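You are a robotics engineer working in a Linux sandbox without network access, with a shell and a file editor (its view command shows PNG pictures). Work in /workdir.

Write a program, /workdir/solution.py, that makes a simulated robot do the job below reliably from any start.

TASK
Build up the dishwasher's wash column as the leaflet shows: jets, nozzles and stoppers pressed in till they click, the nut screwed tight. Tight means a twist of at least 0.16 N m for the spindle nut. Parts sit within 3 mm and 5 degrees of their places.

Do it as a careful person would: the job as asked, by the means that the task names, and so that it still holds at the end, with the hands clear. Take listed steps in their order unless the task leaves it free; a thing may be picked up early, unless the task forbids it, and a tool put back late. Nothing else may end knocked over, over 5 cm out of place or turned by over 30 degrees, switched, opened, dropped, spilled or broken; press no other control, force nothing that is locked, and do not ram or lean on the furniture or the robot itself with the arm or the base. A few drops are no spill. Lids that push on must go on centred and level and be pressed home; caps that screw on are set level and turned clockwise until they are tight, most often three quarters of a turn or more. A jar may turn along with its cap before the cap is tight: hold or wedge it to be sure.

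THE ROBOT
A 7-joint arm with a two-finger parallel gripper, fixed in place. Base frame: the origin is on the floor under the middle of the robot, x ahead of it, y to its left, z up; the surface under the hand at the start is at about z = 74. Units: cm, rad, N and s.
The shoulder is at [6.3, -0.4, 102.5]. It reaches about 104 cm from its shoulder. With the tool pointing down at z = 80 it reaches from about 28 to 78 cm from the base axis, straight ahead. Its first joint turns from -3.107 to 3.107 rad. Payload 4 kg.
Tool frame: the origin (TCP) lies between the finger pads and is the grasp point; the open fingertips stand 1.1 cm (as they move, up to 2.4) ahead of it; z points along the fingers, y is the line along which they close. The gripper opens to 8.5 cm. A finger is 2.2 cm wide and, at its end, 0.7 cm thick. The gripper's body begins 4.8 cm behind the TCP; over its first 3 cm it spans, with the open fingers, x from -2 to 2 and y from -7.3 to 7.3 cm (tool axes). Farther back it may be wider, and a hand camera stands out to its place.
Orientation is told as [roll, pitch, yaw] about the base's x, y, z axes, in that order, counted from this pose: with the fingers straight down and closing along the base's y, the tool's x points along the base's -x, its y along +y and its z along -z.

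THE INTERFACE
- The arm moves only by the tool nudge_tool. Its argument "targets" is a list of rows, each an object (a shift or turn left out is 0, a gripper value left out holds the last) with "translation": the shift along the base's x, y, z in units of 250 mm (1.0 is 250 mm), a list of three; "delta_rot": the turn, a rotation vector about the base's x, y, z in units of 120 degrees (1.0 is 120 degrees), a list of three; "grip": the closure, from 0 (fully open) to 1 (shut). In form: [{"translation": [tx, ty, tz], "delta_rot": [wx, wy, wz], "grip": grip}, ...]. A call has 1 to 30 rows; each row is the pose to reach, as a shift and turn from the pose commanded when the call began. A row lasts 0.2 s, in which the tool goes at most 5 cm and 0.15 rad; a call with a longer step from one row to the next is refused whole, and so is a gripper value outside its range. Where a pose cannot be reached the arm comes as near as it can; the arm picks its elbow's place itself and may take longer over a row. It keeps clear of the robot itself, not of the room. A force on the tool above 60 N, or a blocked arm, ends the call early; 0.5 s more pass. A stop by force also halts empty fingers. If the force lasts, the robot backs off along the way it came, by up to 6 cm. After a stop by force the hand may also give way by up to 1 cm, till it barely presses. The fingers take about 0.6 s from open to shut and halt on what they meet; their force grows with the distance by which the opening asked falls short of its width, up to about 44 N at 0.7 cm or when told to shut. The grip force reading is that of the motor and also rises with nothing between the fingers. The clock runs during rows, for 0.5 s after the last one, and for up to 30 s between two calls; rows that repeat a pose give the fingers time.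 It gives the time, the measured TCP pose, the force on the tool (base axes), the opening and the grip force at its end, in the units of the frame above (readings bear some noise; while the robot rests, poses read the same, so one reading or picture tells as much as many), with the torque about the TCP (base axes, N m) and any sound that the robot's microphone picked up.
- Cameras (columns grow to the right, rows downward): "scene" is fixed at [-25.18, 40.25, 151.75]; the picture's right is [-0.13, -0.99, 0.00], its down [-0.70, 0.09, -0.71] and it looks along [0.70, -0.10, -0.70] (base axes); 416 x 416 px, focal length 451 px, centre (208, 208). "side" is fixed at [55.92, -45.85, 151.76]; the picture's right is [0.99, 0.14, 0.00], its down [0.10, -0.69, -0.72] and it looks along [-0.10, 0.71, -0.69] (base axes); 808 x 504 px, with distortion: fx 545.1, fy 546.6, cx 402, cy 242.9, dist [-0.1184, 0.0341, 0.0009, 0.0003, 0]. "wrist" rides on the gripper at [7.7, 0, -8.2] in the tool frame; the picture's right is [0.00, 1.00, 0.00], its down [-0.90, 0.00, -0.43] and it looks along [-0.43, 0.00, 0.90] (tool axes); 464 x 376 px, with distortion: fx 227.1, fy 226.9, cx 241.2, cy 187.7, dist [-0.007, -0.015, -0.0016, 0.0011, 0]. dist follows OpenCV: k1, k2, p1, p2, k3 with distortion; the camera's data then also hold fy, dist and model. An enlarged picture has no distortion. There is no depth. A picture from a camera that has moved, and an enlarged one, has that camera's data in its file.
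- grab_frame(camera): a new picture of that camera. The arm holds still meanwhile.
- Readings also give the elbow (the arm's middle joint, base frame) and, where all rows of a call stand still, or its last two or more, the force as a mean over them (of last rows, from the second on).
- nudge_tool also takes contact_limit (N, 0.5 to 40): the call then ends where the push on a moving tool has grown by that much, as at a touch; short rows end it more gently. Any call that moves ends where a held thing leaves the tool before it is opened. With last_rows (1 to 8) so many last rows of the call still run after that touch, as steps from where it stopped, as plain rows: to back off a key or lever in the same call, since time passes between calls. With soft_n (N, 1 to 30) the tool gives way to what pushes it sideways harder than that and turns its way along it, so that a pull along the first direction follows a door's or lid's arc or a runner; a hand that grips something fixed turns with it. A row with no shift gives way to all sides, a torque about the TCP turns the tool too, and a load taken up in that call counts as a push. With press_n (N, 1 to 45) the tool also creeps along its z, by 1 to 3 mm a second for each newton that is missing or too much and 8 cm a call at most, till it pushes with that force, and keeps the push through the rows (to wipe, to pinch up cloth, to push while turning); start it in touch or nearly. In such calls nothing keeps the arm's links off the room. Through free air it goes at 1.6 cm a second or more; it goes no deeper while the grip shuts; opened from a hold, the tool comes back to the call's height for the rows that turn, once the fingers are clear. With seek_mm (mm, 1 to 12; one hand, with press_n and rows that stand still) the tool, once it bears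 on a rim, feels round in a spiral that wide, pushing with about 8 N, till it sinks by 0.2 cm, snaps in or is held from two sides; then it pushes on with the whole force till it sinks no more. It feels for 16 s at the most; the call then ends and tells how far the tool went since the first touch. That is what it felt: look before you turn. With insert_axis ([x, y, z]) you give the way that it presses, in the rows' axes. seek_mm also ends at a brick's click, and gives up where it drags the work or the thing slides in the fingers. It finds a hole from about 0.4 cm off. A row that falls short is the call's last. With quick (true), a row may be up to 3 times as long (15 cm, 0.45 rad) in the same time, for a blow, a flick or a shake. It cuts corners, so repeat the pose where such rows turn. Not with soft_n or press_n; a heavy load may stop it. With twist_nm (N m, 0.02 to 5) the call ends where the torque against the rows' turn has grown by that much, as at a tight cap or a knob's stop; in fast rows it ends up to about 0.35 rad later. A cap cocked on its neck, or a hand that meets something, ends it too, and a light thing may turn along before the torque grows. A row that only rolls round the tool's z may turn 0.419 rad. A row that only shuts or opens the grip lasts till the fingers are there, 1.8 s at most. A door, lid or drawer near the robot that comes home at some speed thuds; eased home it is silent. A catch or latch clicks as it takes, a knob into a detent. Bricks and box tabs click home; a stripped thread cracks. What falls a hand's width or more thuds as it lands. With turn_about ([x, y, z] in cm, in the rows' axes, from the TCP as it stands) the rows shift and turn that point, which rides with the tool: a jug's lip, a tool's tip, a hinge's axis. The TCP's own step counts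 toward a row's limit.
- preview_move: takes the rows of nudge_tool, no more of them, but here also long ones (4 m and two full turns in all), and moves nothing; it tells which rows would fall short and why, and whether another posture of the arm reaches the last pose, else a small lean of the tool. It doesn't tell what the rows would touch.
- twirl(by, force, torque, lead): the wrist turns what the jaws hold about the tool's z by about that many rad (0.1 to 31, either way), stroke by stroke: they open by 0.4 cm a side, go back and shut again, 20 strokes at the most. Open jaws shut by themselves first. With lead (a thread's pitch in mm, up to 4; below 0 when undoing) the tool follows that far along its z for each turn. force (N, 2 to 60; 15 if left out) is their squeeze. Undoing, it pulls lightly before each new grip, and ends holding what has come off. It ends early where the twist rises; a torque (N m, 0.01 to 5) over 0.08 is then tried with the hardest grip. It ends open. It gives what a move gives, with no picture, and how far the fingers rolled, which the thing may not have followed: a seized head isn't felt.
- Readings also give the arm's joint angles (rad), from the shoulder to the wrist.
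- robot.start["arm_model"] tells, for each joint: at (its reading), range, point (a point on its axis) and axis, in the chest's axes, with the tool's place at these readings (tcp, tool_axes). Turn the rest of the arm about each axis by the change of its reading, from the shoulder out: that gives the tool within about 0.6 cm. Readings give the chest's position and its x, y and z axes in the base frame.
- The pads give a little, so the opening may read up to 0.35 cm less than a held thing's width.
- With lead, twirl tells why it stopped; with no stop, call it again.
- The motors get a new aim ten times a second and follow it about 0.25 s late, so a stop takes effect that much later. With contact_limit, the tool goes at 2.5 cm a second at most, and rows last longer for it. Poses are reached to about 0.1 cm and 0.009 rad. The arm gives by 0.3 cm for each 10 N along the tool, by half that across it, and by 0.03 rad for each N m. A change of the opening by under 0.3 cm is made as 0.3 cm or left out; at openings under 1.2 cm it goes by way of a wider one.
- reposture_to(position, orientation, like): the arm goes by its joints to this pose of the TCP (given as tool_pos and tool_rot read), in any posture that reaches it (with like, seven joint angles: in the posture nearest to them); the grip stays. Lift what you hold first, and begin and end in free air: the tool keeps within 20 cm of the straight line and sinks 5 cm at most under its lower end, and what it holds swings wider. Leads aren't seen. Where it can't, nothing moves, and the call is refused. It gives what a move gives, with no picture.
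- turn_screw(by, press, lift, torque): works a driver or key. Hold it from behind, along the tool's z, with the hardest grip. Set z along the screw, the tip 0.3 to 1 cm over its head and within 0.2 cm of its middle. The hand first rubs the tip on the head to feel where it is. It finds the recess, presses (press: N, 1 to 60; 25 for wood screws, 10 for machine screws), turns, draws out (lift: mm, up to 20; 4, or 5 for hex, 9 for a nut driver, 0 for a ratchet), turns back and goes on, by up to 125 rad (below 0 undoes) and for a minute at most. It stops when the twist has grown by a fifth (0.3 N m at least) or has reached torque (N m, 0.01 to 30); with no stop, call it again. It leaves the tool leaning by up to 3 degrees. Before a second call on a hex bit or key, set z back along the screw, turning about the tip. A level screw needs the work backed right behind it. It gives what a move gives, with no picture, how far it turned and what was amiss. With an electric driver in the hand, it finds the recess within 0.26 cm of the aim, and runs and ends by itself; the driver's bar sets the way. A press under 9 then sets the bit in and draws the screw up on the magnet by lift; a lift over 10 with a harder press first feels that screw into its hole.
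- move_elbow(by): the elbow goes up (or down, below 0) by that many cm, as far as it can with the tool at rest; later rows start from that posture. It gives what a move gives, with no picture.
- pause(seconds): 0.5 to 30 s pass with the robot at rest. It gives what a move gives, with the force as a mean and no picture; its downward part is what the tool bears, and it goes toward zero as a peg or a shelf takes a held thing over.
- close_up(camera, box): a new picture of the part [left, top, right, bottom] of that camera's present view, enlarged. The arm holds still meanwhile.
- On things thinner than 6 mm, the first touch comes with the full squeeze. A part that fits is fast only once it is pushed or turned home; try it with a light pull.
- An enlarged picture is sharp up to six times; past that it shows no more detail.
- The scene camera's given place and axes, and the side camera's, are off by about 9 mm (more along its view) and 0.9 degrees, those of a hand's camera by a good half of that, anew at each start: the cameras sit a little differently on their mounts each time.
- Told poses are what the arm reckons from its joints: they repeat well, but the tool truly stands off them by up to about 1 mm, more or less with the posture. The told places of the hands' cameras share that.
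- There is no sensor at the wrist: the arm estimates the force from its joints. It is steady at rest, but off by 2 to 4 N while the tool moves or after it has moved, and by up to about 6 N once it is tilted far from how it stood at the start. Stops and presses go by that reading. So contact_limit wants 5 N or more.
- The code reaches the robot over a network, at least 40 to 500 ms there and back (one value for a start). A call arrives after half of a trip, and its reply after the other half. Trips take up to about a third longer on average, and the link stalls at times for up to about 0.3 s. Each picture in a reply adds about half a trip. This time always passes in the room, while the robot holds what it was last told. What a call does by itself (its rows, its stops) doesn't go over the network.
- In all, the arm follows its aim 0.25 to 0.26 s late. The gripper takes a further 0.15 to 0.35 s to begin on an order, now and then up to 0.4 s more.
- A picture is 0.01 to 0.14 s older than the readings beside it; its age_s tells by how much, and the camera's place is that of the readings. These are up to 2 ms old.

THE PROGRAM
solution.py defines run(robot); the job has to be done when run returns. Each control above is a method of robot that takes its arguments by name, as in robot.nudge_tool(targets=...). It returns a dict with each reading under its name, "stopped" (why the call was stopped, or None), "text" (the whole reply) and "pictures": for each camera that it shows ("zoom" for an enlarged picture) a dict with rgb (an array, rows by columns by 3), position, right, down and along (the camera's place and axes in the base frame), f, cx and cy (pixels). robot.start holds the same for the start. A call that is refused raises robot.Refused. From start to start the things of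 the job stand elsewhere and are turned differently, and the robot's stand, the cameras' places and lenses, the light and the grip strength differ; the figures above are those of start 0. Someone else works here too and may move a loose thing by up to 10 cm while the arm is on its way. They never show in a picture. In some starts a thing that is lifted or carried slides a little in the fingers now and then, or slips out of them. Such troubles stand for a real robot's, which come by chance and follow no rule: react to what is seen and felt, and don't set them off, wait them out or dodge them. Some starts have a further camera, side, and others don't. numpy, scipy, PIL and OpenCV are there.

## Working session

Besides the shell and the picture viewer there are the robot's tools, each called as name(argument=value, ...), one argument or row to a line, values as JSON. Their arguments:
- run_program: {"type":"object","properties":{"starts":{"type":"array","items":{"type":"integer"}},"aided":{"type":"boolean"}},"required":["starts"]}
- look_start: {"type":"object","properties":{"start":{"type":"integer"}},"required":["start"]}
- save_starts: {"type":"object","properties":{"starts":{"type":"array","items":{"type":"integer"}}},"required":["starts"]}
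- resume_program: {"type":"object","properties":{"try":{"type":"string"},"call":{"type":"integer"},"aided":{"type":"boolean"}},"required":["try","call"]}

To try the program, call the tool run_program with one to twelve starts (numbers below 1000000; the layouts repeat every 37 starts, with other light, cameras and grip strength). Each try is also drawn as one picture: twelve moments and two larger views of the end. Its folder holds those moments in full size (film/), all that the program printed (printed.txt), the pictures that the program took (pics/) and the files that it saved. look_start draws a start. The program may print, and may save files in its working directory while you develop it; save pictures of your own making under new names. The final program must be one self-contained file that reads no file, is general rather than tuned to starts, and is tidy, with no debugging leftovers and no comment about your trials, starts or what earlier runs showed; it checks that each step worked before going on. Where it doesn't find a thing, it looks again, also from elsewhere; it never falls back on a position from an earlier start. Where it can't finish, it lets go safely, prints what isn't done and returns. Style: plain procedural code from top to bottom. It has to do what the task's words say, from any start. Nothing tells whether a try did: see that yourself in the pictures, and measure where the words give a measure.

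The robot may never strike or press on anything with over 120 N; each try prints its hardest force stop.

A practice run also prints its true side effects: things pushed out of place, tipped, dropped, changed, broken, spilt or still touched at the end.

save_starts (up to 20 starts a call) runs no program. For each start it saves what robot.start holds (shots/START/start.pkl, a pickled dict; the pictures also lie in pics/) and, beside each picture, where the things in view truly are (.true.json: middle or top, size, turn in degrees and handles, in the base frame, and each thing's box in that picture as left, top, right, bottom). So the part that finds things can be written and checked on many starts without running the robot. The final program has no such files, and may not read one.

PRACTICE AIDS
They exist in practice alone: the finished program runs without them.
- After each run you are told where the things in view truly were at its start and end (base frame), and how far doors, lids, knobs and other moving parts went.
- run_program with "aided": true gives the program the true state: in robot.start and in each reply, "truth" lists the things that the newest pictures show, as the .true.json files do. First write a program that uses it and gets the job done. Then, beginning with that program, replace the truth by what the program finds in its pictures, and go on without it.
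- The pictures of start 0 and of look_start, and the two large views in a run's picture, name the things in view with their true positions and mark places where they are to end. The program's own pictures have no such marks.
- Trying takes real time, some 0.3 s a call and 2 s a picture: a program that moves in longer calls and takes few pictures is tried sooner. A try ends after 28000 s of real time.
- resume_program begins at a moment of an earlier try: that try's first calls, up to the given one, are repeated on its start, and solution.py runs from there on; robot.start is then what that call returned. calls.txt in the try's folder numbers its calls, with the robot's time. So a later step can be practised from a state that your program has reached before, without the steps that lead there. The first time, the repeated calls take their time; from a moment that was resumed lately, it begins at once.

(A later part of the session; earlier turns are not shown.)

```bash
cd /workdir; ls dev; cat dev/[a-y]_*.py > solution.py; wc solution.py; python3 -m py_compile solution.py && echo ok; python3 dev/unused.py; grep -n '#' solution.py | head -100
```

```text
a_head.py
b_geom.py
base.py
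bx.sh
c_pic.py
cal0.npy
cal1.py
cal12.npy
cal19.npy
cal2.py
cal3.npy
cal3.py
cal4.npy
cal6.npy
d_hand.py
e1.py
e2.py
e3.py
e4.py
e_cal.py
ed.py
err0.npy
err12.npy
err19.npy
err3.npy
err4.npy
err6.npy
f_look.py
g_room.py
geo1.py
h_find.py
i_survey.py
j_grasp.py
k_work.py
lib.py
m_run.py
mont.py
mos.py
o.sh
o1.txt
o2.txt
p1.py
p10.py
p11.py
p12.py
p13.py
p14.py
p14h.py
p15.py
p16.py
p17.py
p18.py
p19.py
p2.py
p3.py
p4.py
p5.py
p6.py
p7.py
p8.py
p9.py
pv.py
t1.py
t10.py
t11.py
t12.py
t13.py
t14.py
t15.py
t16.py
t17.py
t18.py
t19.py
t2.py
t20.py
t21.py
t22.py
t23.py
t24.py
t25.py
t26.py
t27.py
t28.py
t29.py
t3.py
t30.py
t31.py
t32.py
t33.py
t34.py
t35.py
t36.py
t37.py
t38.py
t39.py
t4.py
t40.py
t41.py
t42.py
t43.py
t44.py
t45.py
t46.py
t47.py
t48.py
t49.py
t5.py
t50.py
t51.py
t52.py
t53.py
t54.py
t55.py
t56.py
t57.py
t58.py
t59.py
t6.py
t60.py
t61.py
t62.py
t63.py
t64.py
t65.py
t66.py
t67.py
t68.py
t69.py
t7.py
t70.py
t71.py
t72.py
t73.py
t74.py
t75.py
t76.py
t77.py
t78.py
t79.py
t8.py
t80.py
t81.py
t82.py
t83.py
t84.py
t85.py
t86.py
t87.py
t88.py
t89.py
t9.py
unused.py
vis0.py
z_exp.py
  2030  13859 105380 solution.py
ok
undefined set()
14:# Turned parts as (radius, height) outlines. Height 0 is the face that a part is seated on.
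26:# The parts that are pressed in: their arm, and their holes' distances from its hub.
28:# How a part is held: its radius there, the stretch of its height that the pads touch, the height that they
29:# should stay above, and how far over its seat it may be let go.
33:# A part that is let go at more than this tilt falls back on its head.
35:# The pads set a part straight that is tilted against them by less than this.
37:# By this angle a spray arm lags behind the fingers that swing it.
39:# Spray arms, from the middle of the upper face. rock is how far they tilt freely on the spindle, give how much further
40:# for each N cm, and holes are (distance from the hub, radius).
45:# The column, from the middle of its block's upper face.
52:# The trays, from the middle of the floor: the rack's middle and length, its holes, and the side of the arm's two rests.
58:# How many there are of each part, in the order in which they are looked for.
75:# ---------------------------------------------------------------- geometry
174:# ---------------------------------------------------------------- pictures
308:# ---------------------------------------------------------------- the hand
486:# ---------------------------------------------------------------- calibration
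521:# ---------------------------------------------------------------- telling how a part lies
600:# ---------------------------------------------------------------- the room and the way through it
766:# ---------------------------------------------------------------- finding things from above
858:# ---------------------------------------------------------------- surveying the table
1124:# ---------------------------------------------------------------- planning
1432:# ---------------------------------------------------------------- looking after things
1571:# ---------------------------------------------------------------- taking and laying down
1710:# ---------------------------------------------------------------- mounting
1952:# ---------------------------------------------------------------- the jobTraceback (most recent call last):
  File "/workdir/dev/unused.py", line 18, in <module>
    print(len(src.splitlines()),'lines; longest',max(map(len,src.splitlines())))
                                                 ~~~^^^^^^^^^^^^^^^^^^^^^^^^^^^
ValueError: max() iterable argument is empty
```

```bash
cd /workdir; cat dev/m_run.py; cat dev/a_head.py
```

```text
# ---------------------------------------------------------------- the job

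def get_bearings():
    """Finds the column, calibrates the hand's camera on it, and finds the trays and the parts."""
    scene = act('grab_frame', camera='scene')['pictures']['scene']
    middle = scene['position'] + scene['along'] * (state['table'] - scene['position'][2]) / scene['along'][2]
    note_lens(act('grab_frame', camera='wrist')['pictures']['wrist'])
    if abs(state['reply']['joint angles'][2]) > 0.3:
        straighten_arm()
    move(np.r_[state['pos'][:2], max(state['pos'][2], state['table'] + 36)])
    edges = outline('column', None)
    for radius in (58, 48, 53):
        views = survey(azimuth(middle), 1.04, radius)
        finds = spot(views, window(middle, 44, 0.4), edges[edges[:, 2] == 0], state['table'] + BLOCK[2], np.radians(np.arange(0, 360, 4)), 0.35, 5)
        column = finds and dict(kind='column', pos=finds[0][1], rot=turned(finds[0][2] * UP))
        if column:
            trios = [stereo_views(azimuth(column['pos']) + turn) for turn in (-0.6, 0, 0.6)]
            if calibrate(column, views):
                break
    else:
        raise Unfinished('the base is not to be found')
    state.update(column=column, things=[column, dict(column, kind='spindle')])
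    views = [corrected(view, state['camera error']) for view in views]
    state['points'] = np.vstack([stereo_points([corrected(view, state['camera error']) for view in trio]) for trio in trios])
    for kind in TRAY:
        tray = find_tray(views, kind)
        state['things'] += [tray] if tray else []
    map_clutter()
    for kind in COUNT:
        find_in(views, kind)
        map_clutter()


def persist(step):
    """Does a step, and takes it up anew after a setback."""
    for _ in range(3):
        try:
            return step()
        except Setback as setback:
            trouble = setback
            regain()
    raise Unfinished(str(trouble))


def build():
    persist(get_bearings)
    for kind in LEAFLET:
        mount(kind)
    if not persist(align_arms):
        raise Unfinished('the arms are not in line with the base')


def withdraw():
    """Lays down what the hand holds, and lifts it clear."""
    if state['held']:
        try:
            persist(park)
        except Unfinished:
            shift(-30 * UP, step=0.4, contact_limit=7)
            let_go()
    move(np.r_[state['pos'][:2], max(state['pos'][2], state['table'] + 25)], contact_limit=15)


def prepare(robot):
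    state.update({'robot': robot, 'offset': np.zeros(3), 'equations': np.diag([1, 1, 0.3, 0.3, 0.3, 0]), 'camera error': np.zeros(6),
                  'heard': '', 'table': 74.0, 'room': window(SHOULDER, 110, 0.4), 'things': [], 'last seen': [], 'held': None, 'as seen': None})
    state['clutter'] = np.full(state['room']['size'], state['table'] + 20, np.float32)
    take_readings(robot.start)


def run(robot):
    prepare(robot)
    try:
        build()
        print('The wash column is built up.')
    except (Unfinished, Setback) as trouble:
        left = {kind: COUNT[kind] - sum(not part.get('standing') for part in mounted(kind)) for kind in LEAFLET}
        print(f'Not done: {trouble}. Still to be mounted:', ', '.join(f'{count} x {kind}' for kind, count in left.items() if count) or 'nothing')
    withdraw()
"""Builds up the dishwasher's wash column in the order of the leaflet.

Lengths are in cm, angles in rad, forces in N. A pose is a position and a rotation matrix. The
hand's attitude is told by its heading (where the side with the camera points) and its lean about
the closing line (above 0 the camera is on the upper side).
"""
import cv2
import numpy as np
from scipy.optimize import least_squares
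from scipy.spatial.transform import Rotation

UP = np.array([0.0, 0.0, 1.0])

# Turned parts as (radius, height) outlines. Height 0 is the face that a part is seated on.
PROFILE = {
    'jet': [(0, -0.8), (0.36, -0.8), (0.45, -0.68), (0.45, 0), (0.8, 0), (0.8, 1.1), (0.48, 1.4), (0.2, 1.4), (0, 1.4)],
    'nozzle': [(0, -0.8), (0.22, -0.8), (0.32, -0.68), (0.32, 0), (0.7, 0), (0.7, 1.1), (0.42, 1.4), (0.1, 1.4), (0, 1.4)],
    'stopper': [(0, -0.8), (0.48, -0.8), (0.6, -0.68), (0.6, 0), (1.0, 0), (1.0, 1.0), (0, 1.25)],
    'bung': [(0, -2.2), (0.88, -2.2), (1.0, -2.08), (1.0, 0), (1.3, 0), (1.3, 1.25), (1.15, 1.4), (0, 1.4)],
    'ring': [(0.65, 0), (1.6, 0), (1.6, 0.8), (0.65, 0.8)],
    'bush': [(0.65, 0), (1.2, 0), (1.2, 1.6), (0.65, 1.6)],
    'nut': [(0.62, 0), (1.6, 0), (1.6, 1.5), (0.62, 1.5)],
    'cup': [(0, 0), (1.9, 0), (2.15, 0.4), (2.15, 3.1), (2.15, 3.4), (1.95, 3.4), (1.95, 0.28), (0, 0.28)],
}
COLOURED, TWO_SIDED, IN_WELLS = ('jet', 'nozzle', 'stopper', 'bung'), ('ring', 'bush', 'nut'), ('cup', 'bung')
# The parts that are pressed in: their arm, and their holes' distances from its hub.
PLUGS = {'stopper': ('wash arm', [14.4]), 'jet': ('wash arm', [5.2, 10.0]), 'nozzle': ('rinse arm', [6.5, 13.0])}
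# How a part is held: its radius there, the stretch of its height that the pads touch, the height that they
# should stay above, and how far over its seat it may be let go.
HOLD = {'jet': (0.8, 0, 1.1, 0.05, 0.4), 'nozzle': (0.7, 0, 1.1, 0.05, 0.4), 'stopper': (1.0, 0, 1.0, 0.05, 0.4),
        'bung': (1.3, 0, 1.25, -0.2, 1.0), 'cup': (2.15, 2.3, 3.4, 1.9, 0.9), 'ring': (1.6, 0, 0.8, -0.2, 3.2), 'bush': (1.2, 0, 1.6, 0, 2.5),
        'nut': (1.6, 0, 1.5, 0.2, 0.0), 'wash arm': (1.5, -1.6, 0, -1.6, 2.5), 'rinse arm': (1.15, -1.2, 0.4, -1.2, 2.5)}
# A part that is let go at more than this tilt falls back on its head.
TIPS_BACK = 2.0
# The pads set a part straight that is tilted against them by less than this.
SQUARE = 0.21
# By this angle a spray arm lags behind the fingers that swing it.
FINGER_PLAY = 0.008
# Spray arms, from the middle of the upper face. rock is how far they tilt freely on the spindle, give how much further
# for each N cm, and holes are (distance from the hub, radius).
ARM = {
    'wash arm': dict(length=32.0, width=3.0, depth=1.6, hub=(1.5, 1.0), rock=0.05, give=0.00006, holes=[(5.2, 0.52), (10.0, 0.52), (14.4, 0.67)]),
    'rinse arm': dict(length=29.0, width=2.2, depth=1.2, hub=(1.15, 0.8), rock=0.067, give=0.00016, holes=[(6.5, 0.38), (13.0, 0.38)]),
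}
# The column, from the middle of its block's upper face.
BLOCK = (20.0, 14.0, 3.0)
CUP_WELLS, CUP_WELL_RADIUS = [(6.2, 1.2), (-6.2, 1.2)], 2.275
BUNG_WELL, BUNG_WELL_RADIUS = (0.0, -4.7), 1.075
WELL_DEPTH, BOSS_HEIGHT, SPINDLE_HEIGHT = 2.2, 2.0, 11.35
THICKNESS = {'ring': 0.8, 'wash arm': 2.6, 'bush': 1.6, 'rinse arm': 2.0}

# The trays, from the middle of the floor: the rack's middle and length, its holes, and the side of the arm's two rests.
TRAY = {
    'wash tray': dict(rack=(0.0, 27.8), holes=[(-12.5, 0.5), (-7.5, 0.5), (-2.5, 0.5), (2.5, 0.5), (7.5, 0.65), (12.5, 0.65)], rests=7.0),
    'rinse tray': dict(rack=(-5.0, 17.8), holes=[(-12.5, 0.36), (-7.5, 0.36), (-2.5, 0.36), (2.5, 0.36)], rests=-7.0),
}
TRAY_SIZE, TRAY_FLOOR, RIM = (34.0, 22.0), 0.4, 0.4
# How many there are of each part, in the order in which they are looked for.
COUNT = {'wash arm': 1, 'rinse arm': 1, 'jet': 4, 'stopper': 2, 'bung': 1, 'ring': 2, 'bush': 1, 'nozzle': 4, 'cup': 2, 'nut': 1}

LEAFLET = ['bung', 'cup', 'cup', 'ring', 'wash arm'] + ['stopper'] * 2 + ['jet'] * 4 + ['bush', 'rinse arm'] + ['nozzle'] * 4 + ['ring', 'nut']
NUT_TWIST, NUT_PITCH = 0.35, 1.75

state = {}


class Setback(Exception):
    """A move went wrong, and the step has to be taken up anew."""


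class Unfinished(Exception):
    """The job cannot be carried on."""
```

run_program(
  starts=[109,110,100,101,102,103,104,105,106,107,108,94],
)

```text
start 109: the program ran to its end; ended at 1564 s after 911 calls; force stops 0; side effects: none; picture: runs/059_start109/film.png
truly, at the start (base frame, cm): wash column middle [53.9, 26.8, 81.1], turned -38.0 degrees; filter cup middle [45.5, 45.6, 76.1], turned 11.0 degrees; filter cup middle [75.0, 23.3, 76.1], turned -45.0 degrees; drain bung middle [75.9, 9.3, 76.2], turned 79.0 degrees; slip ring middle [32.5, 34.6, 74.8], turned 167.0 degrees; slip ring middle [58.7, 7.1, 74.8], turned -45.0 degrees; spacer bush middle [43.8, 36.1, 74.8], turned 129.0 degrees; wash arm middle [31.5, 51.3, 76.5], turned 45.0 degrees; rinse arm middle [79.7, 4.8, 75.9], turned -135.0 degrees; wash jet middle [22.8, 33.3, 74.8], turned -125.0 degrees; wash jet middle [29.4, 43.4, 75.2], turned -20.0 degrees; wash jet middle [37.4, 53.8, 75.2], turned 103.0 degrees; wash jet middle [30.3, 64.2, 74.8], turned -71.0 degrees; arm stopper middle [25.2, 58.2, 75.0], turned -29.0 degrees; arm stopper middle [43.1, 56.8, 75.4], turned -161.0 degrees; rinse nozzle middle [71.9, 4.7, 75.1], turned -152.0 degrees
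truly, at the end (base frame, cm): wash column middle [53.9, 26.8, 81.1], turned -38.0 degrees; filter cup middle [59.5, 23.9, 76.5], turned 86.0 degrees; filter cup middle [49.8, 31.7, 76.5], turned -80.0 degrees; drain bung middle [51.0, 23.1, 76.6], turned -159.0 degrees; slip ring middle [53.9, 26.8, 86.4], turned 138.0 degrees; slip ring middle [54.0, 26.9, 79.4], turned -89.0 degrees; spacer bush middle [53.9, 26.9, 83.2], turned -32.0 degrees; wash arm middle [54.0, 26.9, 81.1], turned -38.0 degrees; rinse arm middle [54.0, 26.8, 85.0], turned -128.0 degrees; wash jet middle [46.1, 33.0, 81.8], turned -136.0 degrees; wash jet middle [58.1, 23.7, 81.7], turned -148.0 degrees; wash jet middle [61.9, 20.7, 81.7], turned 69.0 degrees; wash jet middle [49.9, 30.1, 81.7], turned -145.0 degrees; arm stopper middle [42.6, 35.8, 81.7], turned -137.0 degrees; arm stopper middle [65.4, 18.0, 81.7], turned 85.0 degrees; rinse nozzle middle [62.1, 37.0, 85.5], turned 151.0 degrees
The wash column is built up.

start 110: the program ran to its end; ended at 1625 s after 959 calls; force stops 0; side effects: none; picture: runs/059_start110/film.png
truly, at the start (base frame, cm): wash column middle [42.9, -6.5, 81.1], turned -175.0 degrees; filter cup middle [61.0, 11.8, 76.1], turned 54.0 degrees; filter cup middle [70.1, -33.0, 75.7], turned 170.0 degrees; drain bung middle [56.8, -32.6, 76.2], turned -168.0 degrees; slip ring middle [37.9, 11.8, 74.8], turned -106.0 degrees; slip ring middle [35.1, -27.6, 74.8], turned -160.0 degrees; spacer bush middle [43.3, 4.5, 74.8], turned -37.0 degrees; wash arm middle [48.5, 24.0, 76.5], turned 0.0 degrees; rinse arm middle [48.5, -40.0, 76.2], turned 0.0 degrees; wash jet middle [33.5, 17.4, 75.2], turned 30.0 degrees; wash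 jet middle [34.8, 29.2, 74.8], turned 50.0 degrees; wash jet middle [49.6, 34.3, 74.8], turned 26.0 degrees; wash jet middle [62.8, 18.6, 75.2], turned -93.0 degrees; arm stopper middle [57.6, 29.1, 75.0], turned 39.0 degrees; arm stopper middle [46.1, 35.0, 75.0], turned -150.0 degrees; rinse nozzle middle [41.9, -29.8, 75.1], turned 49.0 degrees
truly, at the end (base frame, cm): wash column middle [42.9, -6.5, 81.1], turned -175.0 degrees; filter cup middle [49.3, -7.2, 76.5], turned -115.0 degrees; filter cup middle [36.9, -8.2, 76.5], turned -106.0 degrees; drain bung middle [42.6, -1.8, 76.6], turned 19.0 degrees; slip ring middle [42.9, -6.5, 86.4], turned -50.0 degrees; slip ring middle [42.9, -6.5, 79.4], turned -139.0 degrees; spacer bush middle [42.9, -6.5, 83.2], turned -131.0 degrees; wash arm middle [42.9, -6.5, 81.1], turned 5.0 degrees; rinse arm middle [42.9, -6.5, 85.0], turned -85.0 degrees; wash jet middle [48.1, -6.1, 81.7], turned -67.0 degrees; wash jet middle [52.9, -5.7, 81.7], turned -32.0 degrees; wash jet middle [33.0, -7.4, 81.7], turned -54.0 degrees; wash jet middle [37.8, -7.0, 81.7], turned -74.0 degrees; arm stopper middle [57.4, -5.3, 81.7], turned -42.0 degrees; arm stopper middle [28.5, -7.7, 81.7], turned -125.0 degrees; rinse nozzle middle [43.4, -13.0, 85.6], turned 158.0 degrees
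The wash column is built up.

start 100: the program ran to its end; ended at 1583 s after 930 calls; force stops 0; side effects: none; picture: runs/059_start100/film.png
truly, at the start (base frame, cm): wash column middle [55.7, 24.6, 81.1], turned -120.0 degrees; filter cup middle [51.5, 42.6, 76.1], turned -75.0 degrees; filter cup middle [73.4, 16.3, 76.1], turned 83.0 degrees; drain bung middle [80.5, 9.4, 76.2], turned 82.0 degrees; slip ring middle [36.1, 29.7, 74.8], turned -45.0 degrees; slip ring middle [67.4, 6.0, 74.8], turned 86.0 degrees; spacer bush middle [43.8, 37.5, 75.2], turned -45.0 degrees; wash arm middle [35.0, 47.7, 76.5], turned 45.0 degrees; rinse arm middle [80.3, 2.5, 76.2], turned 45.0 degrees; wash jet middle [26.0, 29.3, 74.8], turned 167.0 degrees; wash jet middle [30.9, 30.2, 75.2], turned 54.0 degrees; wash jet middle [42.5, 41.7, 75.2], turned 95.0 degrees; wash jet middle [35.7, 55.7, 75.0], turned 150.0 degrees; arm stopper middle [42.1, 48.4, 75.4], turned 28.0 degrees; arm stopper middle [39.5, 59.8, 75.1], turned -128.0 degrees; rinse nozzle middle [86.0, -8.5, 74.7], turned -18.0 degrees
truly, at the end (base frame, cm): wash column middle [55.7, 24.6, 81.1], turned -120.0 degrees; filter cup middle [59.7, 29.4, 76.5], turned -117.0 degrees; filter cup middle [53.7, 18.5, 76.5], turned 134.0 degrees; drain bung middle [51.6, 27.0, 76.6], turned 42.0 degrees; slip ring middle [55.7, 24.5, 86.4], turned -65.0 degrees; slip ring middle [55.7, 24.6, 79.4], turned 141.0 degrees; spacer bush middle [55.7, 24.5, 83.2], turned 17.0 degrees; wash arm middle [55.7, 24.6, 81.1], turned 60.0 degrees; rinse arm middle [55.7, 24.6, 85.0], turned 150.0 degrees; wash jet middle [58.3, 29.1, 81.7], turned 139.0 degrees; wash jet middle [50.8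, 15.9, 81.7], turned -3.0 degrees; wash jet middle [60.7, 33.3, 81.7], turned 167.0 degrees; wash jet middle [53.2, 20.1, 81.7], turned 141.0 degrees; arm stopper middle [48.5, 12.0, 81.7], turned -86.0 degrees; arm stopper middle [63.0, 37.2, 81.7], turned -23.0 degrees; rinse nozzle middle [67.0, 18.0, 85.5], turned -81.0 degrees
The wash column is built up.

start 101: the program ran to its end; ended at 1595 s after 929 calls; force stops 0; side effects: none; picture: runs/059_start101/film.png
truly, at the start (base frame, cm): wash column middle [48.4, 36.2, 81.1], turned -52.0 degrees; filter cup middle [47.1, 74.1, 75.7], turned -83.0 degrees; filter cup middle [87.1, 34.2, 75.7], turned -152.0 degrees; drain bung middle [73.9, 27.2, 76.2], turned -38.0 degrees; slip ring middle [29.0, 40.3, 74.8], turned 127.0 degrees; slip ring middle [58.7, 17.9, 74.8], turned 71.0 degrees; spacer bush middle [33.9, 46.9, 75.2], turned -172.0 degrees; wash arm middle [27.9, 61.9, 76.5], turned 45.0 degrees; rinse arm middle [74.1, 15.6, 76.2], turned 45.0 degrees; wash jet middle [18.3, 45.3, 74.8], turned -166.0 degrees; wash jet middle [27.6, 51.6, 75.7], turned -45.0 degrees; wash jet middle [30.0, 58.5, 75.2], turned -106.0 degrees; wash jet middle [22.0, 66.1, 74.8], turned -168.0 degrees; arm stopper middle [28.0, 76.5, 75.0], turned -144.0 degrees; arm stopper middle [41.7, 65.8, 75.6], turned -45.0 degrees; rinse nozzle middle [68.1, 14.3, 75.1], turned 55.0 degrees
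truly, at the end (base frame, cm): wash column middle [48.4, 36.2, 81.1], turned -52.0 degrees; filter cup middle [45.3, 41.9, 76.5], turned -130.0 degrees; filter cup middle [53.2, 32.0, 76.5], turned -106.0 degrees; drain bung middle [44.6, 33.4, 76.6], turned -20.0 degrees; slip ring middle [48.3, 36.3, 86.4], turned 56.0 degrees; slip ring middle [48.3, 36.2, 79.4], turned -155.0 degrees; spacer bush middle [48.3, 36.2, 83.2], turned 162.0 degrees; wash arm middle [48.3, 36.2, 81.1], turned -52.0 degrees; rinse arm middle [48.3, 36.3, 85.0], turned 38.0 degrees; wash jet middle [54.5, 28.4, 81.7], turned -29.0 degrees; wash jet middle [51.5, 32.1, 81.7], turned -177.0 degrees; wash jet middle [45.1, 40.3, 81.7], turned 64.0 degrees; wash jet middle [42.1, 44.1, 81.7], turned -158.0 degrees; arm stopper middle [57.2, 24.8, 81.7], turned 70.0 degrees; arm stopper middle [39.4, 47.6, 81.7], turned 104.0 degrees; rinse nozzle middle [58.5, 44.3, 85.5], turned -34.0 degrees
The wash column is built up.

start 102: the program ran to its end; ended at 1178 s after 698 calls; force stops 0; side effects: none; picture: runs/059_start102/film.png
truly, at the start (base frame, cm): wash column middle [43.2, -23.0, 81.1], turned 177.0 degrees; filter cup middle [58.5, -6.0, 76.1], turned 40.0 degrees; filter cup middle [57.7, -41.2, 76.1], turned -74.0 degrees; drain bung middle [58.4, -48.3, 76.2], turned 151.0 degrees; slip ring middle [36.5, -4.5, 74.8], turned -90.0 degrees; slip ring middle [40.0, -41.3, 74.8], turned -152.0 degrees; spacer bush middle [43.4, -10.4, 74.8], turned 179.0 degrees; wash arm middle [48.5, 9.0, 76.5], turned 0.0 degrees; rinse arm middle [57.6, -54.6, 76.1], turned 173.0 degrees; wash jet middle [42.3, -2.2, 75.2], turned -166.0 degrees; wash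 jet middle [34.2, 4.7, 75.2], turned -8.0 degrees; wash jet middle [49.7, 14.0, 74.8], turned 37.0 degrees; wash jet middle [46.6, 5.0, 75.2], turned -86.0 degrees; arm stopper middle [56.0, 2.0, 75.6], turned -90.0 degrees; arm stopper middle [47.8, -3.4, 75.4], turned 174.0 degrees; rinse nozzle middle [37.3, -62.7, 74.7], turned 97.0 degrees
truly, at the end (base frame, cm): wash column middle [43.2, -23.0, 81.1], turned 177.0 degrees; filter cup middle [49.2, -24.6, 76.5], turned -80.0 degrees; filter cup middle [36.9, -23.9, 76.5], turned -33.0 degrees; drain bung middle [43.4, -18.3, 76.6], turned 108.0 degrees; slip ring middle [36.5, -4.5, 74.8], turned -90.0 degrees; slip ring middle [43.2, -23.0, 79.4], turned 80.0 degrees; spacer bush middle [43.2, -22.9, 83.2], turned 55.0 degrees; wash arm middle [43.2, -22.9, 81.1], turned -33.0 degrees; rinse arm middle [42.8, -27.2, 85.5], turned -94.0 degrees; wash jet middle [51.6, -28.3, 81.7], turned 43.0 degrees; wash jet middle [38.8, -20.1, 81.7], turned -142.0 degrees; wash jet middle [47.6, -25.7, 81.7], turned 21.0 degrees; wash jet middle [34.8, -17.6, 81.7], turned -142.0 degrees; arm stopper middle [55.4, -30.7, 81.7], turned -97.0 degrees; arm stopper middle [31.0, -15.1, 81.7], turned 174.0 degrees; rinse nozzle middle [37.3, -62.7, 74.7], turned 97.0 degrees
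Not done: the rinse arm lies where the hand cannot take it. Still to be mounted: 1 x ring, 1 x rinse arm, 4 x nozzle, 1 x nut

start 103: the program ran to its end; ended at 1544 s after 914 calls; force stops 0; side effects: none; picture: runs/059_start103/film.png
truly, at the start (base frame, cm): wash column middle [45.0, -12.3, 81.1], turned 31.0 degrees; filter cup middle [56.5, 6.0, 76.1], turned -10.0 degrees; filter cup middle [59.5, -31.5, 76.1], turned -90.0 degrees; drain bung middle [58.3, -37.5, 76.2], turned 81.0 degrees; slip ring middle [36.5, 5.5, 74.8], turned -90.0 degrees; slip ring middle [33.3, -31.1, 74.8], turned -20.0 degrees; spacer bush middle [42.3, 6.9, 75.2], turned 91.0 degrees; wash arm middle [48.5, 19.0, 76.5], turned 0.0 degrees; rinse arm middle [48.5, -45.0, 76.2], turned 0.0 degrees; wash jet middle [33.3, 12.9, 75.2], turned 79.0 degrees; wash jet middle [42.3, 25.9, 74.8], turned 108.0 degrees; wash jet middle [51.5, 14.0, 75.2], turned -83.0 degrees; wash jet middle [49.1, 31.3, 74.8], turned 144.0 degrees; arm stopper middle [58.1, 15.8, 75.4], turned -4.0 degrees; arm stopper middle [58.1, 28.7, 75.0], turned 10.0 degrees; rinse nozzle middle [42.5, -52.4, 74.7], turned -138.0 degrees
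truly, at the end (base frame, cm): wash column middle [45.0, -12.3, 81.1], turned 31.0 degrees; filter cup middle [49.6, -8.0, 76.5], turned -43.0 degrees; filter cup middle [39.0, -14.4, 76.5], turned -153.0 degrees; drain bung middle [47.5, -16.3, 76.6], turned 79.0 degrees; slip ring middle [45.0, -12.2, 86.4], turned -38.0 degrees; slip ring middle [45.0, -12.3, 79.4], turned 132.0 degrees; spacer bush middle [45.0, -12.3, 83.2], turned 119.0 degrees; wash arm middle [45.0, -12.2, 81.1], turned -149.0 degrees; rinse arm middle [45.0, -12.3, 85.0], turned 122.0 degrees; wash jet middle [49.4, -9.5, 81.7], turned 135.0 degrees; wash jet middle [40.5, -15.0, 81.7], turned -58.0 degrees; wash jet middle [53.5, -7.0, 81.7], turned -30.0 degrees; wash jet middle [36.4, -17.4, 81.7], turned -60.0 degrees; arm stopper middle [57.3, -4.7, 81.7], turned 146.0 degrees; arm stopper middle [32.6, -19.8, 81.7], turned -179.0 degrees; rinse nozzle middle [41.6, -6.8, 85.5], turned -105.0 degrees
The wash column is built up.

start 104: the program ran to its end; ended at 1455 s after 912 calls; force stops 0; side effects: none; picture: runs/059_start104/film.png
truly, at the start (base frame, cm): wash column middle [48.9, 36.8, 81.1], turned -40.0 degrees; filter cup middle [42.8, 68.1, 75.7], turned 158.0 degrees; filter cup middle [63.6, 29.7, 76.1], turned 11.0 degrees; drain bung middle [70.7, 27.4, 76.2], turned 127.0 degrees; slip ring middle [30.6, 49.4, 74.8], turned -76.0 degrees; slip ring middle [67.5, 1.7, 74.4], turned 172.0 degrees; spacer bush middle [38.5, 30.3, 74.8], turned 108.0 degrees; wash arm middle [24.4, 58.3, 76.5], turned 45.0 degrees; rinse arm middle [69.0, 14.2, 76.2], turned 45.0 degrees; wash jet middle [18.6, 46.7, 75.2], turned -97.0 degrees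; wash jet middle [16.5, 37.0, 74.8], turned -59.0 degrees; wash jet middle [22.4, 72.8, 74.8], turned -18.0 degrees; wash jet middle [19.1, 61.0, 74.8], turned 157.0 degrees; arm stopper middle [24.9, 68.5, 75.0], turned -170.0 degrees; arm stopper middle [31.9, 60.8, 75.4], turned -134.0 degrees; rinse nozzle middle [54.4, 16.5, 75.1], turned 112.0 degrees
truly, at the end (base frame, cm): wash column middle [48.9, 36.8, 81.1], turned -40.0 degrees; filter cup middle [45.0, 41.7, 76.5], turned 62.0 degrees; filter cup middle [54.4, 33.7, 76.5], turned -127.0 degrees; drain bung middle [45.9, 33.2, 76.6], turned -114.0 degrees; slip ring middle [48.9, 36.8, 79.4], turned -156.0 degrees; slip ring middle [48.9, 36.8, 86.4], turned 152.0 degrees; spacer bush middle [48.8, 36.7, 83.2], turned 45.0 degrees; wash arm middle [48.8, 36.8, 81.1], turned -40.0 degrees; rinse arm middle [48.9, 36.7, 85.0], turned 50.0 degrees; wash jet middle [44.8, 40.1, 81.7], turned -111.0 degrees; wash jet middle [56.5, 30.4, 81.7], turned 52.0 degrees; wash jet middle [41.1, 43.1, 81.7], turned -109.0 degrees; wash jet middle [52.8, 33.4, 81.7], turned 129.0 degrees; arm stopper middle [60.0, 27.5, 81.7], turned 10.0 degrees; arm stopper middle [37.7, 46.0, 81.7], turned 123.0 degrees; rinse nozzle middle [57.2, 46.7, 85.5], turned 112.0 degrees
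The wash column is built up.

start 105: the program ran to its end; ended at 1384 s after 839 calls; force stops 0; side effects: none; picture: runs/059_start105/film.png
truly, at the start (base frame, cm): wash column middle [49.1, 35.4, 81.1], turned 53.0 degrees; filter cup middle [39.2, 53.4, 76.1], turned 125.0 degrees; filter cup middle [68.9, 34.0, 76.1], turned -159.0 degrees; drain bung middle [68.6, 24.9, 76.2], turned -61.0 degrees; slip ring middle [25.7, 38.1, 74.8], turned -137.0 degrees; slip ring middle [51.6, 14.1, 74.8], turned -45.0 degrees; spacer bush middle [39.2, 44.5, 74.8], turned -82.0 degrees; wash arm middle [27.3, 61.2, 76.5], turned 40.0 degrees; rinse arm middle [69.6, 13.1, 76.2], turned 45.0 degrees; wash jet middle [10.7, 44.7, 74.8], turned -40.0 degrees; wash jet middle [8.1, 51.4, 74.8], turned 94.0 degrees; wash jet middle [27.6, 51.6, 75.7], turned -45.0 degrees; wash jet middle [22.0, 70.4, 74.8], turned -54.0 degrees; arm stopper middle [32.1, 53.4, 75.5], turned 165.0 degrees; arm stopper middle [18.5, 67.6, 75.0], turned 69.0 degrees; rinse nozzle middle [72.8, 1.6, 74.7], turned 117.0 degrees
truly, at the end (base frame, cm): wash column middle [49.1, 35.4, 81.1], turned 53.0 degrees; filter cup middle [51.8, 41.1, 76.5], turned 175.0 degrees; filter cup middle [44.4, 31.1, 76.5], turned -145.0 degrees; drain bung middle [53.0, 32.5, 76.6], turned 116.0 degrees; slip ring middle [49.1, 35.4, 86.4], turned 55.0 degrees; slip ring middle [49.1, 35.4, 79.4], turned -25.0 degrees; spacer bush middle [49.1, 35.4, 83.2], turned -171.0 degrees; wash arm middle [49.1, 35.4, 81.1], turned 53.0 degrees; rinse arm middle [49.2, 35.4, 85.0], turned -37.0 degrees; wash jet middle [55.1, 43.4, 81.7], turned 156.0 degrees; wash jet middle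 [46.0, 31.2, 81.7], turned 154.0 degrees; wash jet middle [52.2, 39.6, 81.7], turned -122.0 degrees; wash jet middle [43.2, 27.4, 81.7], turned -13.0 degrees; arm stopper middle [57.8, 47.0, 81.7], turned -107.0 degrees; arm stopper middle [40.5, 23.7, 81.7], turned -2.0 degrees; rinse nozzle middle [54.4, 31.5, 85.5], turned -127.0 degrees
The wash column is built up.

start 106: the program ran to its end; ended at 1477 s after 838 calls; force stops 0; side effects: none; picture: runs/059_start106/film.png
truly, at the start (base frame, cm): wash column middle [41.2, 30.5, 81.1], turned 111.0 degrees; filter cup middle [41.3, 54.8, 76.1], turned -108.0 degrees; filter cup middle [69.1, 31.7, 76.1], turned 102.0 degrees; drain bung middle [67.3, 24.6, 76.2], turned -152.0 degrees; slip ring middle [25.4, 40.3, 74.8], turned -45.0 degrees; slip ring middle [51.1, 10.8, 74.8], turned 69.0 degrees; spacer bush middle [31.3, 45.6, 75.2], turned 121.0 degrees; wash arm middle [22.4, 56.4, 76.5], turned 37.0 degrees; rinse arm middle [69.6, 13.1, 76.2], turned 45.0 degrees; wash jet middle [26.7, 46.7, 75.2], turned -83.0 degrees; wash jet middle [23.5, 43.6, 75.2], turned 47.0 degrees; wash jet middle [27.6, 51.6, 75.7], turned -45.0 degrees; wash jet middle [36.1, 56.1, 75.2], turned -161.0 degrees; arm stopper middle [18.4, 69.2, 75.0], turned -4.0 degrees; arm stopper middle [38.2, 62.2, 75.6], turned -45.0 degrees; rinse nozzle middle [57.4, 3.3, 75.1], turned 149.0 degrees
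truly, at the end (base frame, cm): wash column middle [41.2, 30.5, 81.1], turned 111.0 degrees; filter cup middle [37.9, 35.8, 76.5], turned 132.0 degrees; filter cup middle [42.3, 24.3, 76.5], turned -103.0 degrees; drain bung middle [45.6, 32.2, 76.6], turned -5.0 degrees; slip ring middle [41.2, 30.5, 79.4], turned 17.0 degrees; slip ring middle [41.2, 30.5, 86.4], turned 80.0 degrees; spacer bush middle [41.2, 30.5, 83.2], turned 104.0 degrees; wash arm middle [41.2, 30.5, 81.1], turned 111.0 degrees; rinse arm middle [41.2, 30.5, 85.0], turned 21.0 degrees; wash jet middle [44.7, 21.1, 81.7], turned 33.0 degrees; wash jet middle [43.0, 25.6, 81.7], turned -13.0 degrees; wash jet middle [39.3, 35.3, 81.7], turned -30.0 degrees; wash jet middle [37.6, 39.8, 81.7], turned -160.0 degrees; arm stopper middle [36.1, 44.0, 81.7], turned 106.0 degrees; arm stopper middle [46.3, 16.9, 81.7], turned 35.0 degrees; rinse nozzle middle [53.3, 35.2, 85.5], turned -117.0 degrees
The wash column is built up.

start 107: the program ran to its end; ended at 1704 s after 991 calls; force stops 0; side effects: none; picture: runs/059_start107/film.png
truly, at the start (base frame, cm): wash column middle [49.0, -24.4, 81.1], turned -85.0 degrees; filter cup middle [57.8, -4.7, 76.1], turned -18.0 degrees; filter cup middle [62.8, -43.1, 76.1], turned -108.0 degrees; drain bung middle [56.2, -50.8, 76.2], turned 110.0 degrees; slip ring middle [36.5, -4.5, 74.8], turned -90.0 degrees; slip ring middle [34.9, -41.5, 74.8], turned -13.0 degrees; spacer bush middle [47.4, -7.4, 75.2], turned 100.0 degrees; wash arm middle [48.5, 9.0, 76.5], turned 0.0 degrees; rinse arm middle [48.5, -55.0, 76.2], turned 0.0 degrees; wash jet middle [37.4, -0.5, 75.2], turned 12.0 degrees; wash jet middle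 [30.0, -0.4, 74.8], turned 138.0 degrees; wash jet middle [59.2, 18.7, 74.8], turned -88.0 degrees; wash jet middle [46.8, -1.2, 75.2], turned -134.0 degrees; arm stopper middle [51.5, 15.7, 75.0], turned 147.0 degrees; arm stopper middle [61.0, 2.0, 75.6], turned -90.0 degrees; rinse nozzle middle [38.6, -43.3, 75.1], turned 17.0 degrees
truly, at the end (base frame, cm): wash column middle [49.0, -24.4, 81.1], turned -85.0 degrees; filter cup middle [50.7, -30.4, 76.5], turned -17.0 degrees; filter cup middle [49.8, -18.1, 76.5], turned 126.0 degrees; drain bung middle [44.3, -24.7, 76.6], turned -161.0 degrees; slip ring middle [49.0, -24.3, 86.4], turned -68.0 degrees; slip ring middle [49.0, -24.4, 79.4], turned -36.0 degrees; spacer bush middle [49.0, -24.4, 83.2], turned -78.0 degrees; wash arm middle [49.0, -24.4, 81.1], turned -85.0 degrees; rinse arm middle [49.0, -24.3, 85.0], turned 4.0 degrees; wash jet middle [48.1, -14.4, 81.7], turned -144.0 degrees; wash jet middle [48.5, -19.2, 81.7], turned 168.0 degrees; wash jet middle [49.4, -29.6, 81.7], turned -175.0 degrees; wash jet middle [49.8, -34.4, 81.7], turned -140.0 degrees; arm stopper middle [50.2, -38.8, 81.7], turned 161.0 degrees; arm stopper middle [47.7, -9.9, 81.7], turned 165.0 degrees; rinse nozzle middle [55.5, -23.9, 85.5], turned 131.0 degrees
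The wash column is built up.

start 108: the program ran to its end; ended at 1448 s after 842 calls; force stops 0; side effects: none; picture: runs/059_start108/film.png
truly, at the start (base frame, cm): wash column middle [45.4, 30.5, 81.1], turned 58.0 degrees; filter cup middle [45.5, 50.9, 76.1], turned -99.0 degrees; filter cup middle [66.4, 24.7, 76.1], turned 102.0 degrees; drain bung middle [73.3, 19.0, 76.2], turned -66.0 degrees; slip ring middle [26.8, 34.4, 74.8], turned 44.0 degrees; slip ring middle [55.2, 10.6, 74.8], turned -45.0 degrees; spacer bush middle [33.9, 40.7, 75.2], turned -129.0 degrees; wash arm middle [31.0, 62.6, 76.4], turned -136.0 degrees; rinse arm middle [74.5, 12.1, 76.2], turned 43.0 degrees; wash jet middle [11.7, 48.6, 74.8], turned -91.0 degrees; wash jet middle [23.5, 47.5, 75.2], turned 97.0 degrees; wash jet middle [31.1, 48.1, 75.7], turned -45.0 degrees; wash jet middle [31.3, 52.4, 75.2], turned 72.0 degrees; arm stopper middle [38.1, 59.0, 75.4], turned 147.0 degrees; arm stopper middle [41.7, 58.7, 75.6], turned -45.0 degrees; rinse nozzle middle [64.4, -0.7, 75.1], turned -145.0 degrees
truly, at the end (base frame, cm): wash column middle [45.4, 30.5, 81.1], turned 58.0 degrees; filter cup middle [47.6, 36.3, 76.5], turned -179.0 degrees; filter cup middle [41.1, 25.9, 76.5], turned -162.0 degrees; drain bung middle [49.4, 28.0, 76.6], turned 35.0 degrees; slip ring middle [45.3, 30.5, 86.4], turned -21.0 degrees; slip ring middle [45.4, 30.5, 79.4], turned -69.0 degrees; spacer bush middle [45.3, 30.5, 83.2], turned -166.0 degrees; wash arm middle [45.3, 30.5, 81.1], turned -122.0 degrees; rinse arm middle [45.4, 30.5, 85.0], turned -32.0 degrees; wash jet middle [50.6, 38.9, 81.7], turned 149.0 degrees; wash jet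 middle [40.0, 22.0, 81.7], turned 109.0 degrees; wash jet middle [48.1, 34.9, 81.7], turned -8.0 degrees; wash jet middle [42.5, 26.1, 81.7], turned -167.0 degrees; arm stopper middle [53.0, 42.8, 81.7], turned 49.0 degrees; arm stopper middle [37.6, 18.2, 81.7], turned -137.0 degrees; rinse nozzle middle [34.4, 37.5, 85.5], turned 32.0 degrees
The wash column is built up.

start 94: the program ran to its end; ended at 1593 s after 899 calls; force stops 0; side effects: none; picture: runs/059_start94/film.png
truly, at the start (base frame, cm): wash column middle [43.7, 26.3, 81.1], turned -54.0 degrees; filter cup middle [38.4, 43.3, 76.1], turned 14.0 degrees; filter cup middle [70.9, 24.0, 76.1], turned -109.0 degrees; drain bung middle [74.9, 17.9, 76.2], turned -135.0 degrees; slip ring middle [25.4, 33.2, 74.8], turned -45.0 degrees; slip ring middle [56.0, 9.2, 74.8], turned 134.0 degrees; spacer bush middle [32.4, 36.6, 75.2], turned 91.0 degrees; wash arm middle [26.7, 53.5, 76.5], turned -134.0 degrees; rinse arm middle [69.6, 6.0, 76.2], turned 45.0 degrees; wash jet middle [17.1, 48.4, 75.3], turned -52.0 degrees; wash jet middle [15.3, 33.3, 74.8], turned -141.0 degrees; wash jet middle [30.5, 41.2, 75.2], turned 73.0 degrees; wash jet middle [18.8, 63.4, 74.8], turned -58.0 degrees; arm stopper middle [23.1, 57.1, 75.1], turned 44.0 degrees; arm stopper middle [37.3, 49.2, 75.4], turned 45.0 degrees; rinse nozzle middle [56.2, -1.2, 75.1], turned 31.0 degrees
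truly, at the end (base frame, cm): wash column middle [43.7, 26.3, 81.1], turned -54.0 degrees; filter cup middle [48.2, 22.1, 76.5], turned -153.0 degrees; filter cup middle [41.1, 32.0, 76.5], turned 75.0 degrees; drain bung middle [39.9, 23.6, 76.6], turned -67.0 degrees; slip ring middle [43.7, 26.4, 86.4], turned -29.0 degrees; slip ring middle [43.7, 26.3, 79.4], turned -71.0 degrees; spacer bush middle [43.7, 26.4, 83.2], turned 113.0 degrees; wash arm middle [43.7, 26.4, 81.1], turned -54.0 degrees; rinse arm middle [43.7, 26.3, 85.0], turned 36.0 degrees; wash jet middle [49.5, 18.2, 81.7], turned -126.0 degrees; wash jet middle [46.7, 22.1, 81.7], turned 35.0 degrees; wash jet middle [40.7, 30.6, 81.7], turned 105.0 degrees; wash jet middle [37.9, 34.5, 81.7], turned 34.0 degrees; arm stopper middle [35.3, 38.1, 81.7], turned 105.0 degrees; arm stopper middle [52.1, 14.6, 81.7], turned -170.0 degrees; rinse nozzle middle [48.9, 30.1, 85.5], turned 2.0 degrees
The wash column is built up.
```

View /workdir/runs/059_start102/film.png

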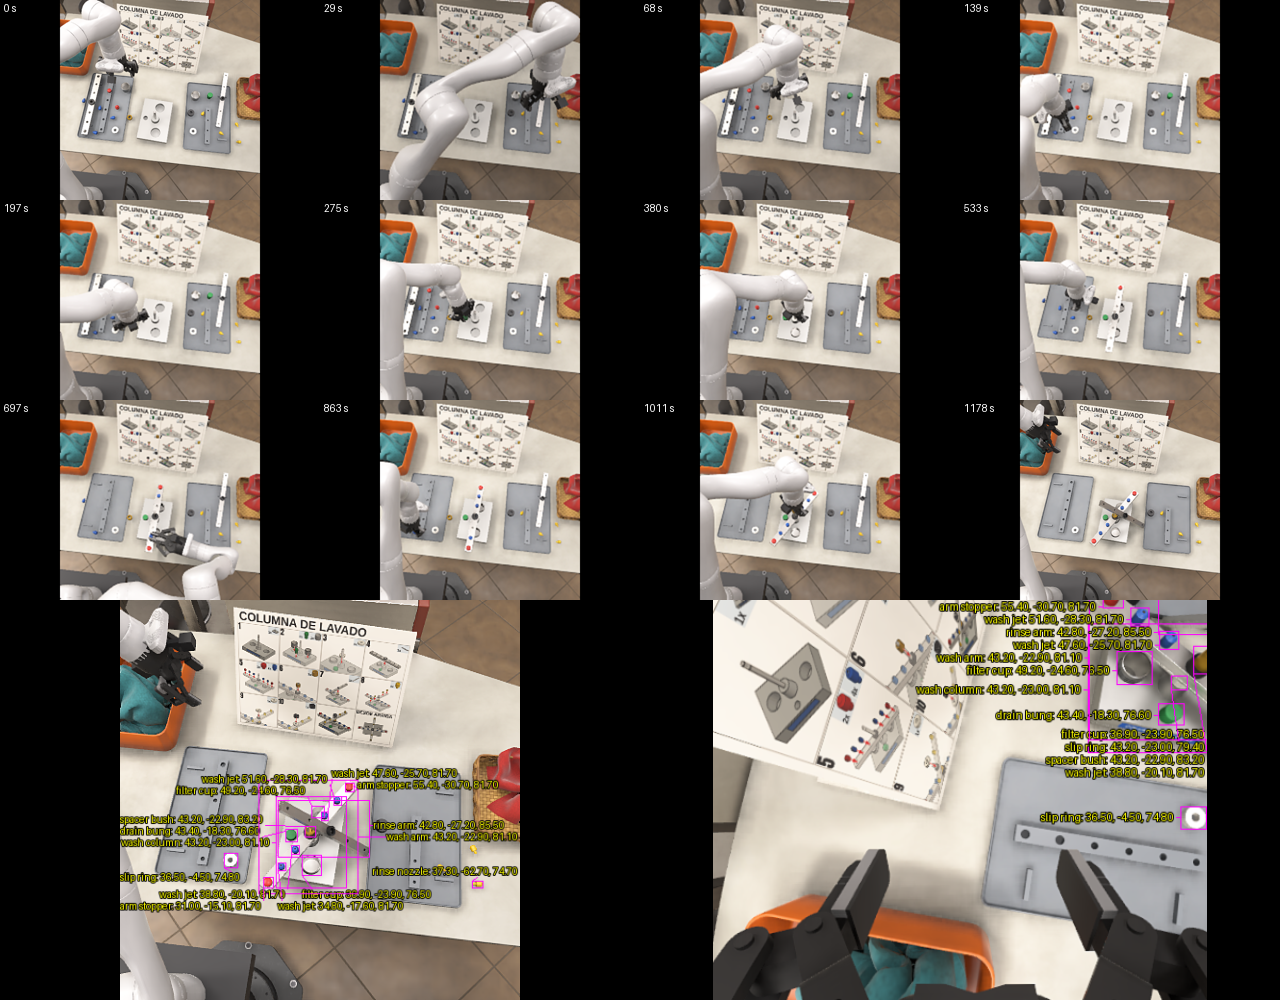

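```bash
cd /workdir; ls runs/059_start102 runs/059_start102/film | head -40; ls runs/059_start102/pics | wc -l; tail -90 runs/059_start102/calls.txt | cut -c1-220
```

```text
runs/059_start102:
calls.txt
film
film.png
pics
printed.txt
solution.py

runs/059_start102/film:
00_0s.png
01_29s.png
02_68s.png
03_139s.png
04_197s.png
05_275s.png
06_380s.png
07_533s.png
08_697s.png
09_863s.png
10_1011s.png
11_1178s.png
382
609 1027.9 s close_up
610 1031.4 s nudge_tool
611 1037.1 s nudge_tool
612 1039.1 s move_elbow
613 1041.0 s nudge_tool
614 1041.3 s close_up
615 1042.4 s nudge_tool
616 1043.3 s nudge_tool
617 1044.3 s nudge_tool
618 1045.3 s nudge_tool
619 1047.5 s nudge_tool
620 1048.5 s nudge_tool
621 1049.9 s nudge_tool
622 1050.1 s close_up
623 1051.7 s nudge_tool
624 1052.7 s nudge_tool
625 1056.1 s nudge_tool
626 1057.1 s nudge_tool
627 1057.4 s close_up
628 1058.5 s nudge_tool
629 1059.8 s nudge_tool
630 1062.2 s nudge_tool
631 1068.4 s nudge_tool
632 1069.4 s nudge_tool
633 1070.8 s nudge_tool
634 1072.0 s nudge_tool
635 1072.2 s close_up
636 1074.8 s nudge_tool
637 1075.1 s close_up
638 1076.9 s nudge_tool
639 1077.2 s close_up
640 1081.7 s nudge_tool
641 1082.0 s close_up
642 1085.7 s nudge_tool
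643 1086.1 s close_up
644 1088.1 s nudge_tool
645 1088.4 s close_up
646 1092.7 s nudge_tool
647 1092.9 s close_up
648 1095.2 s nudge_tool
649 1095.4 s close_up
650 1098.8 s nudge_tool
651 1099.1 s close_up
652 1101.3 s nudge_tool
653 1101.6 s close_up
654 1105.8 s nudge_tool
655 1106.1 s close_up
656 1108.3 s nudge_tool
657 1108.6 s close_up
658 1109.7 s close_up
659 1111.9 s nudge_tool
660 1112.2 s close_up
661 1117.3 s nudge_tool
662 1117.6 s close_up
663 1118.0 s close_up
664 1120.2 s nudge_tool
665 1120.5 s close_up
666 1121.0 s close_up
667 1123.0 s nudge_tool
668 1123.3 s close_up
669 1123.7 s close_up
670 1125.8 s nudge_tool
671 1126.1 s close_up
672 1126.5 s close_up
673 1128.6 s nudge_tool
674 1128.9 s close_up
675 1129.3 s close_up
676 1131.4 s nudge_tool
677 1131.7 s close_up
678 1132.0 s close_up
679 1134.1 s nudge_tool
680 1134.4 s close_up
681 1134.9 s close_up
682 1137.0 s nudge_tool
683 1137.2 s close_up
684 1137.6 s close_up
685 1139.7 s nudge_tool
686 1140.0 s close_up
687 1140.4 s close_up
688 1148.5 s nudge_tool
689 1149.8 s nudge_tool
690 1151.3 s move_elbow
691 1151.6 s close_up
692 1153.5 s nudge_tool
693 1153.8 s close_up
694 1159.8 s nudge_tool
695 1160.0 s close_up
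696 1162.3 s nudge_tool
697 1162.6 s close_up
698 1178.1 s nudge_tool
```

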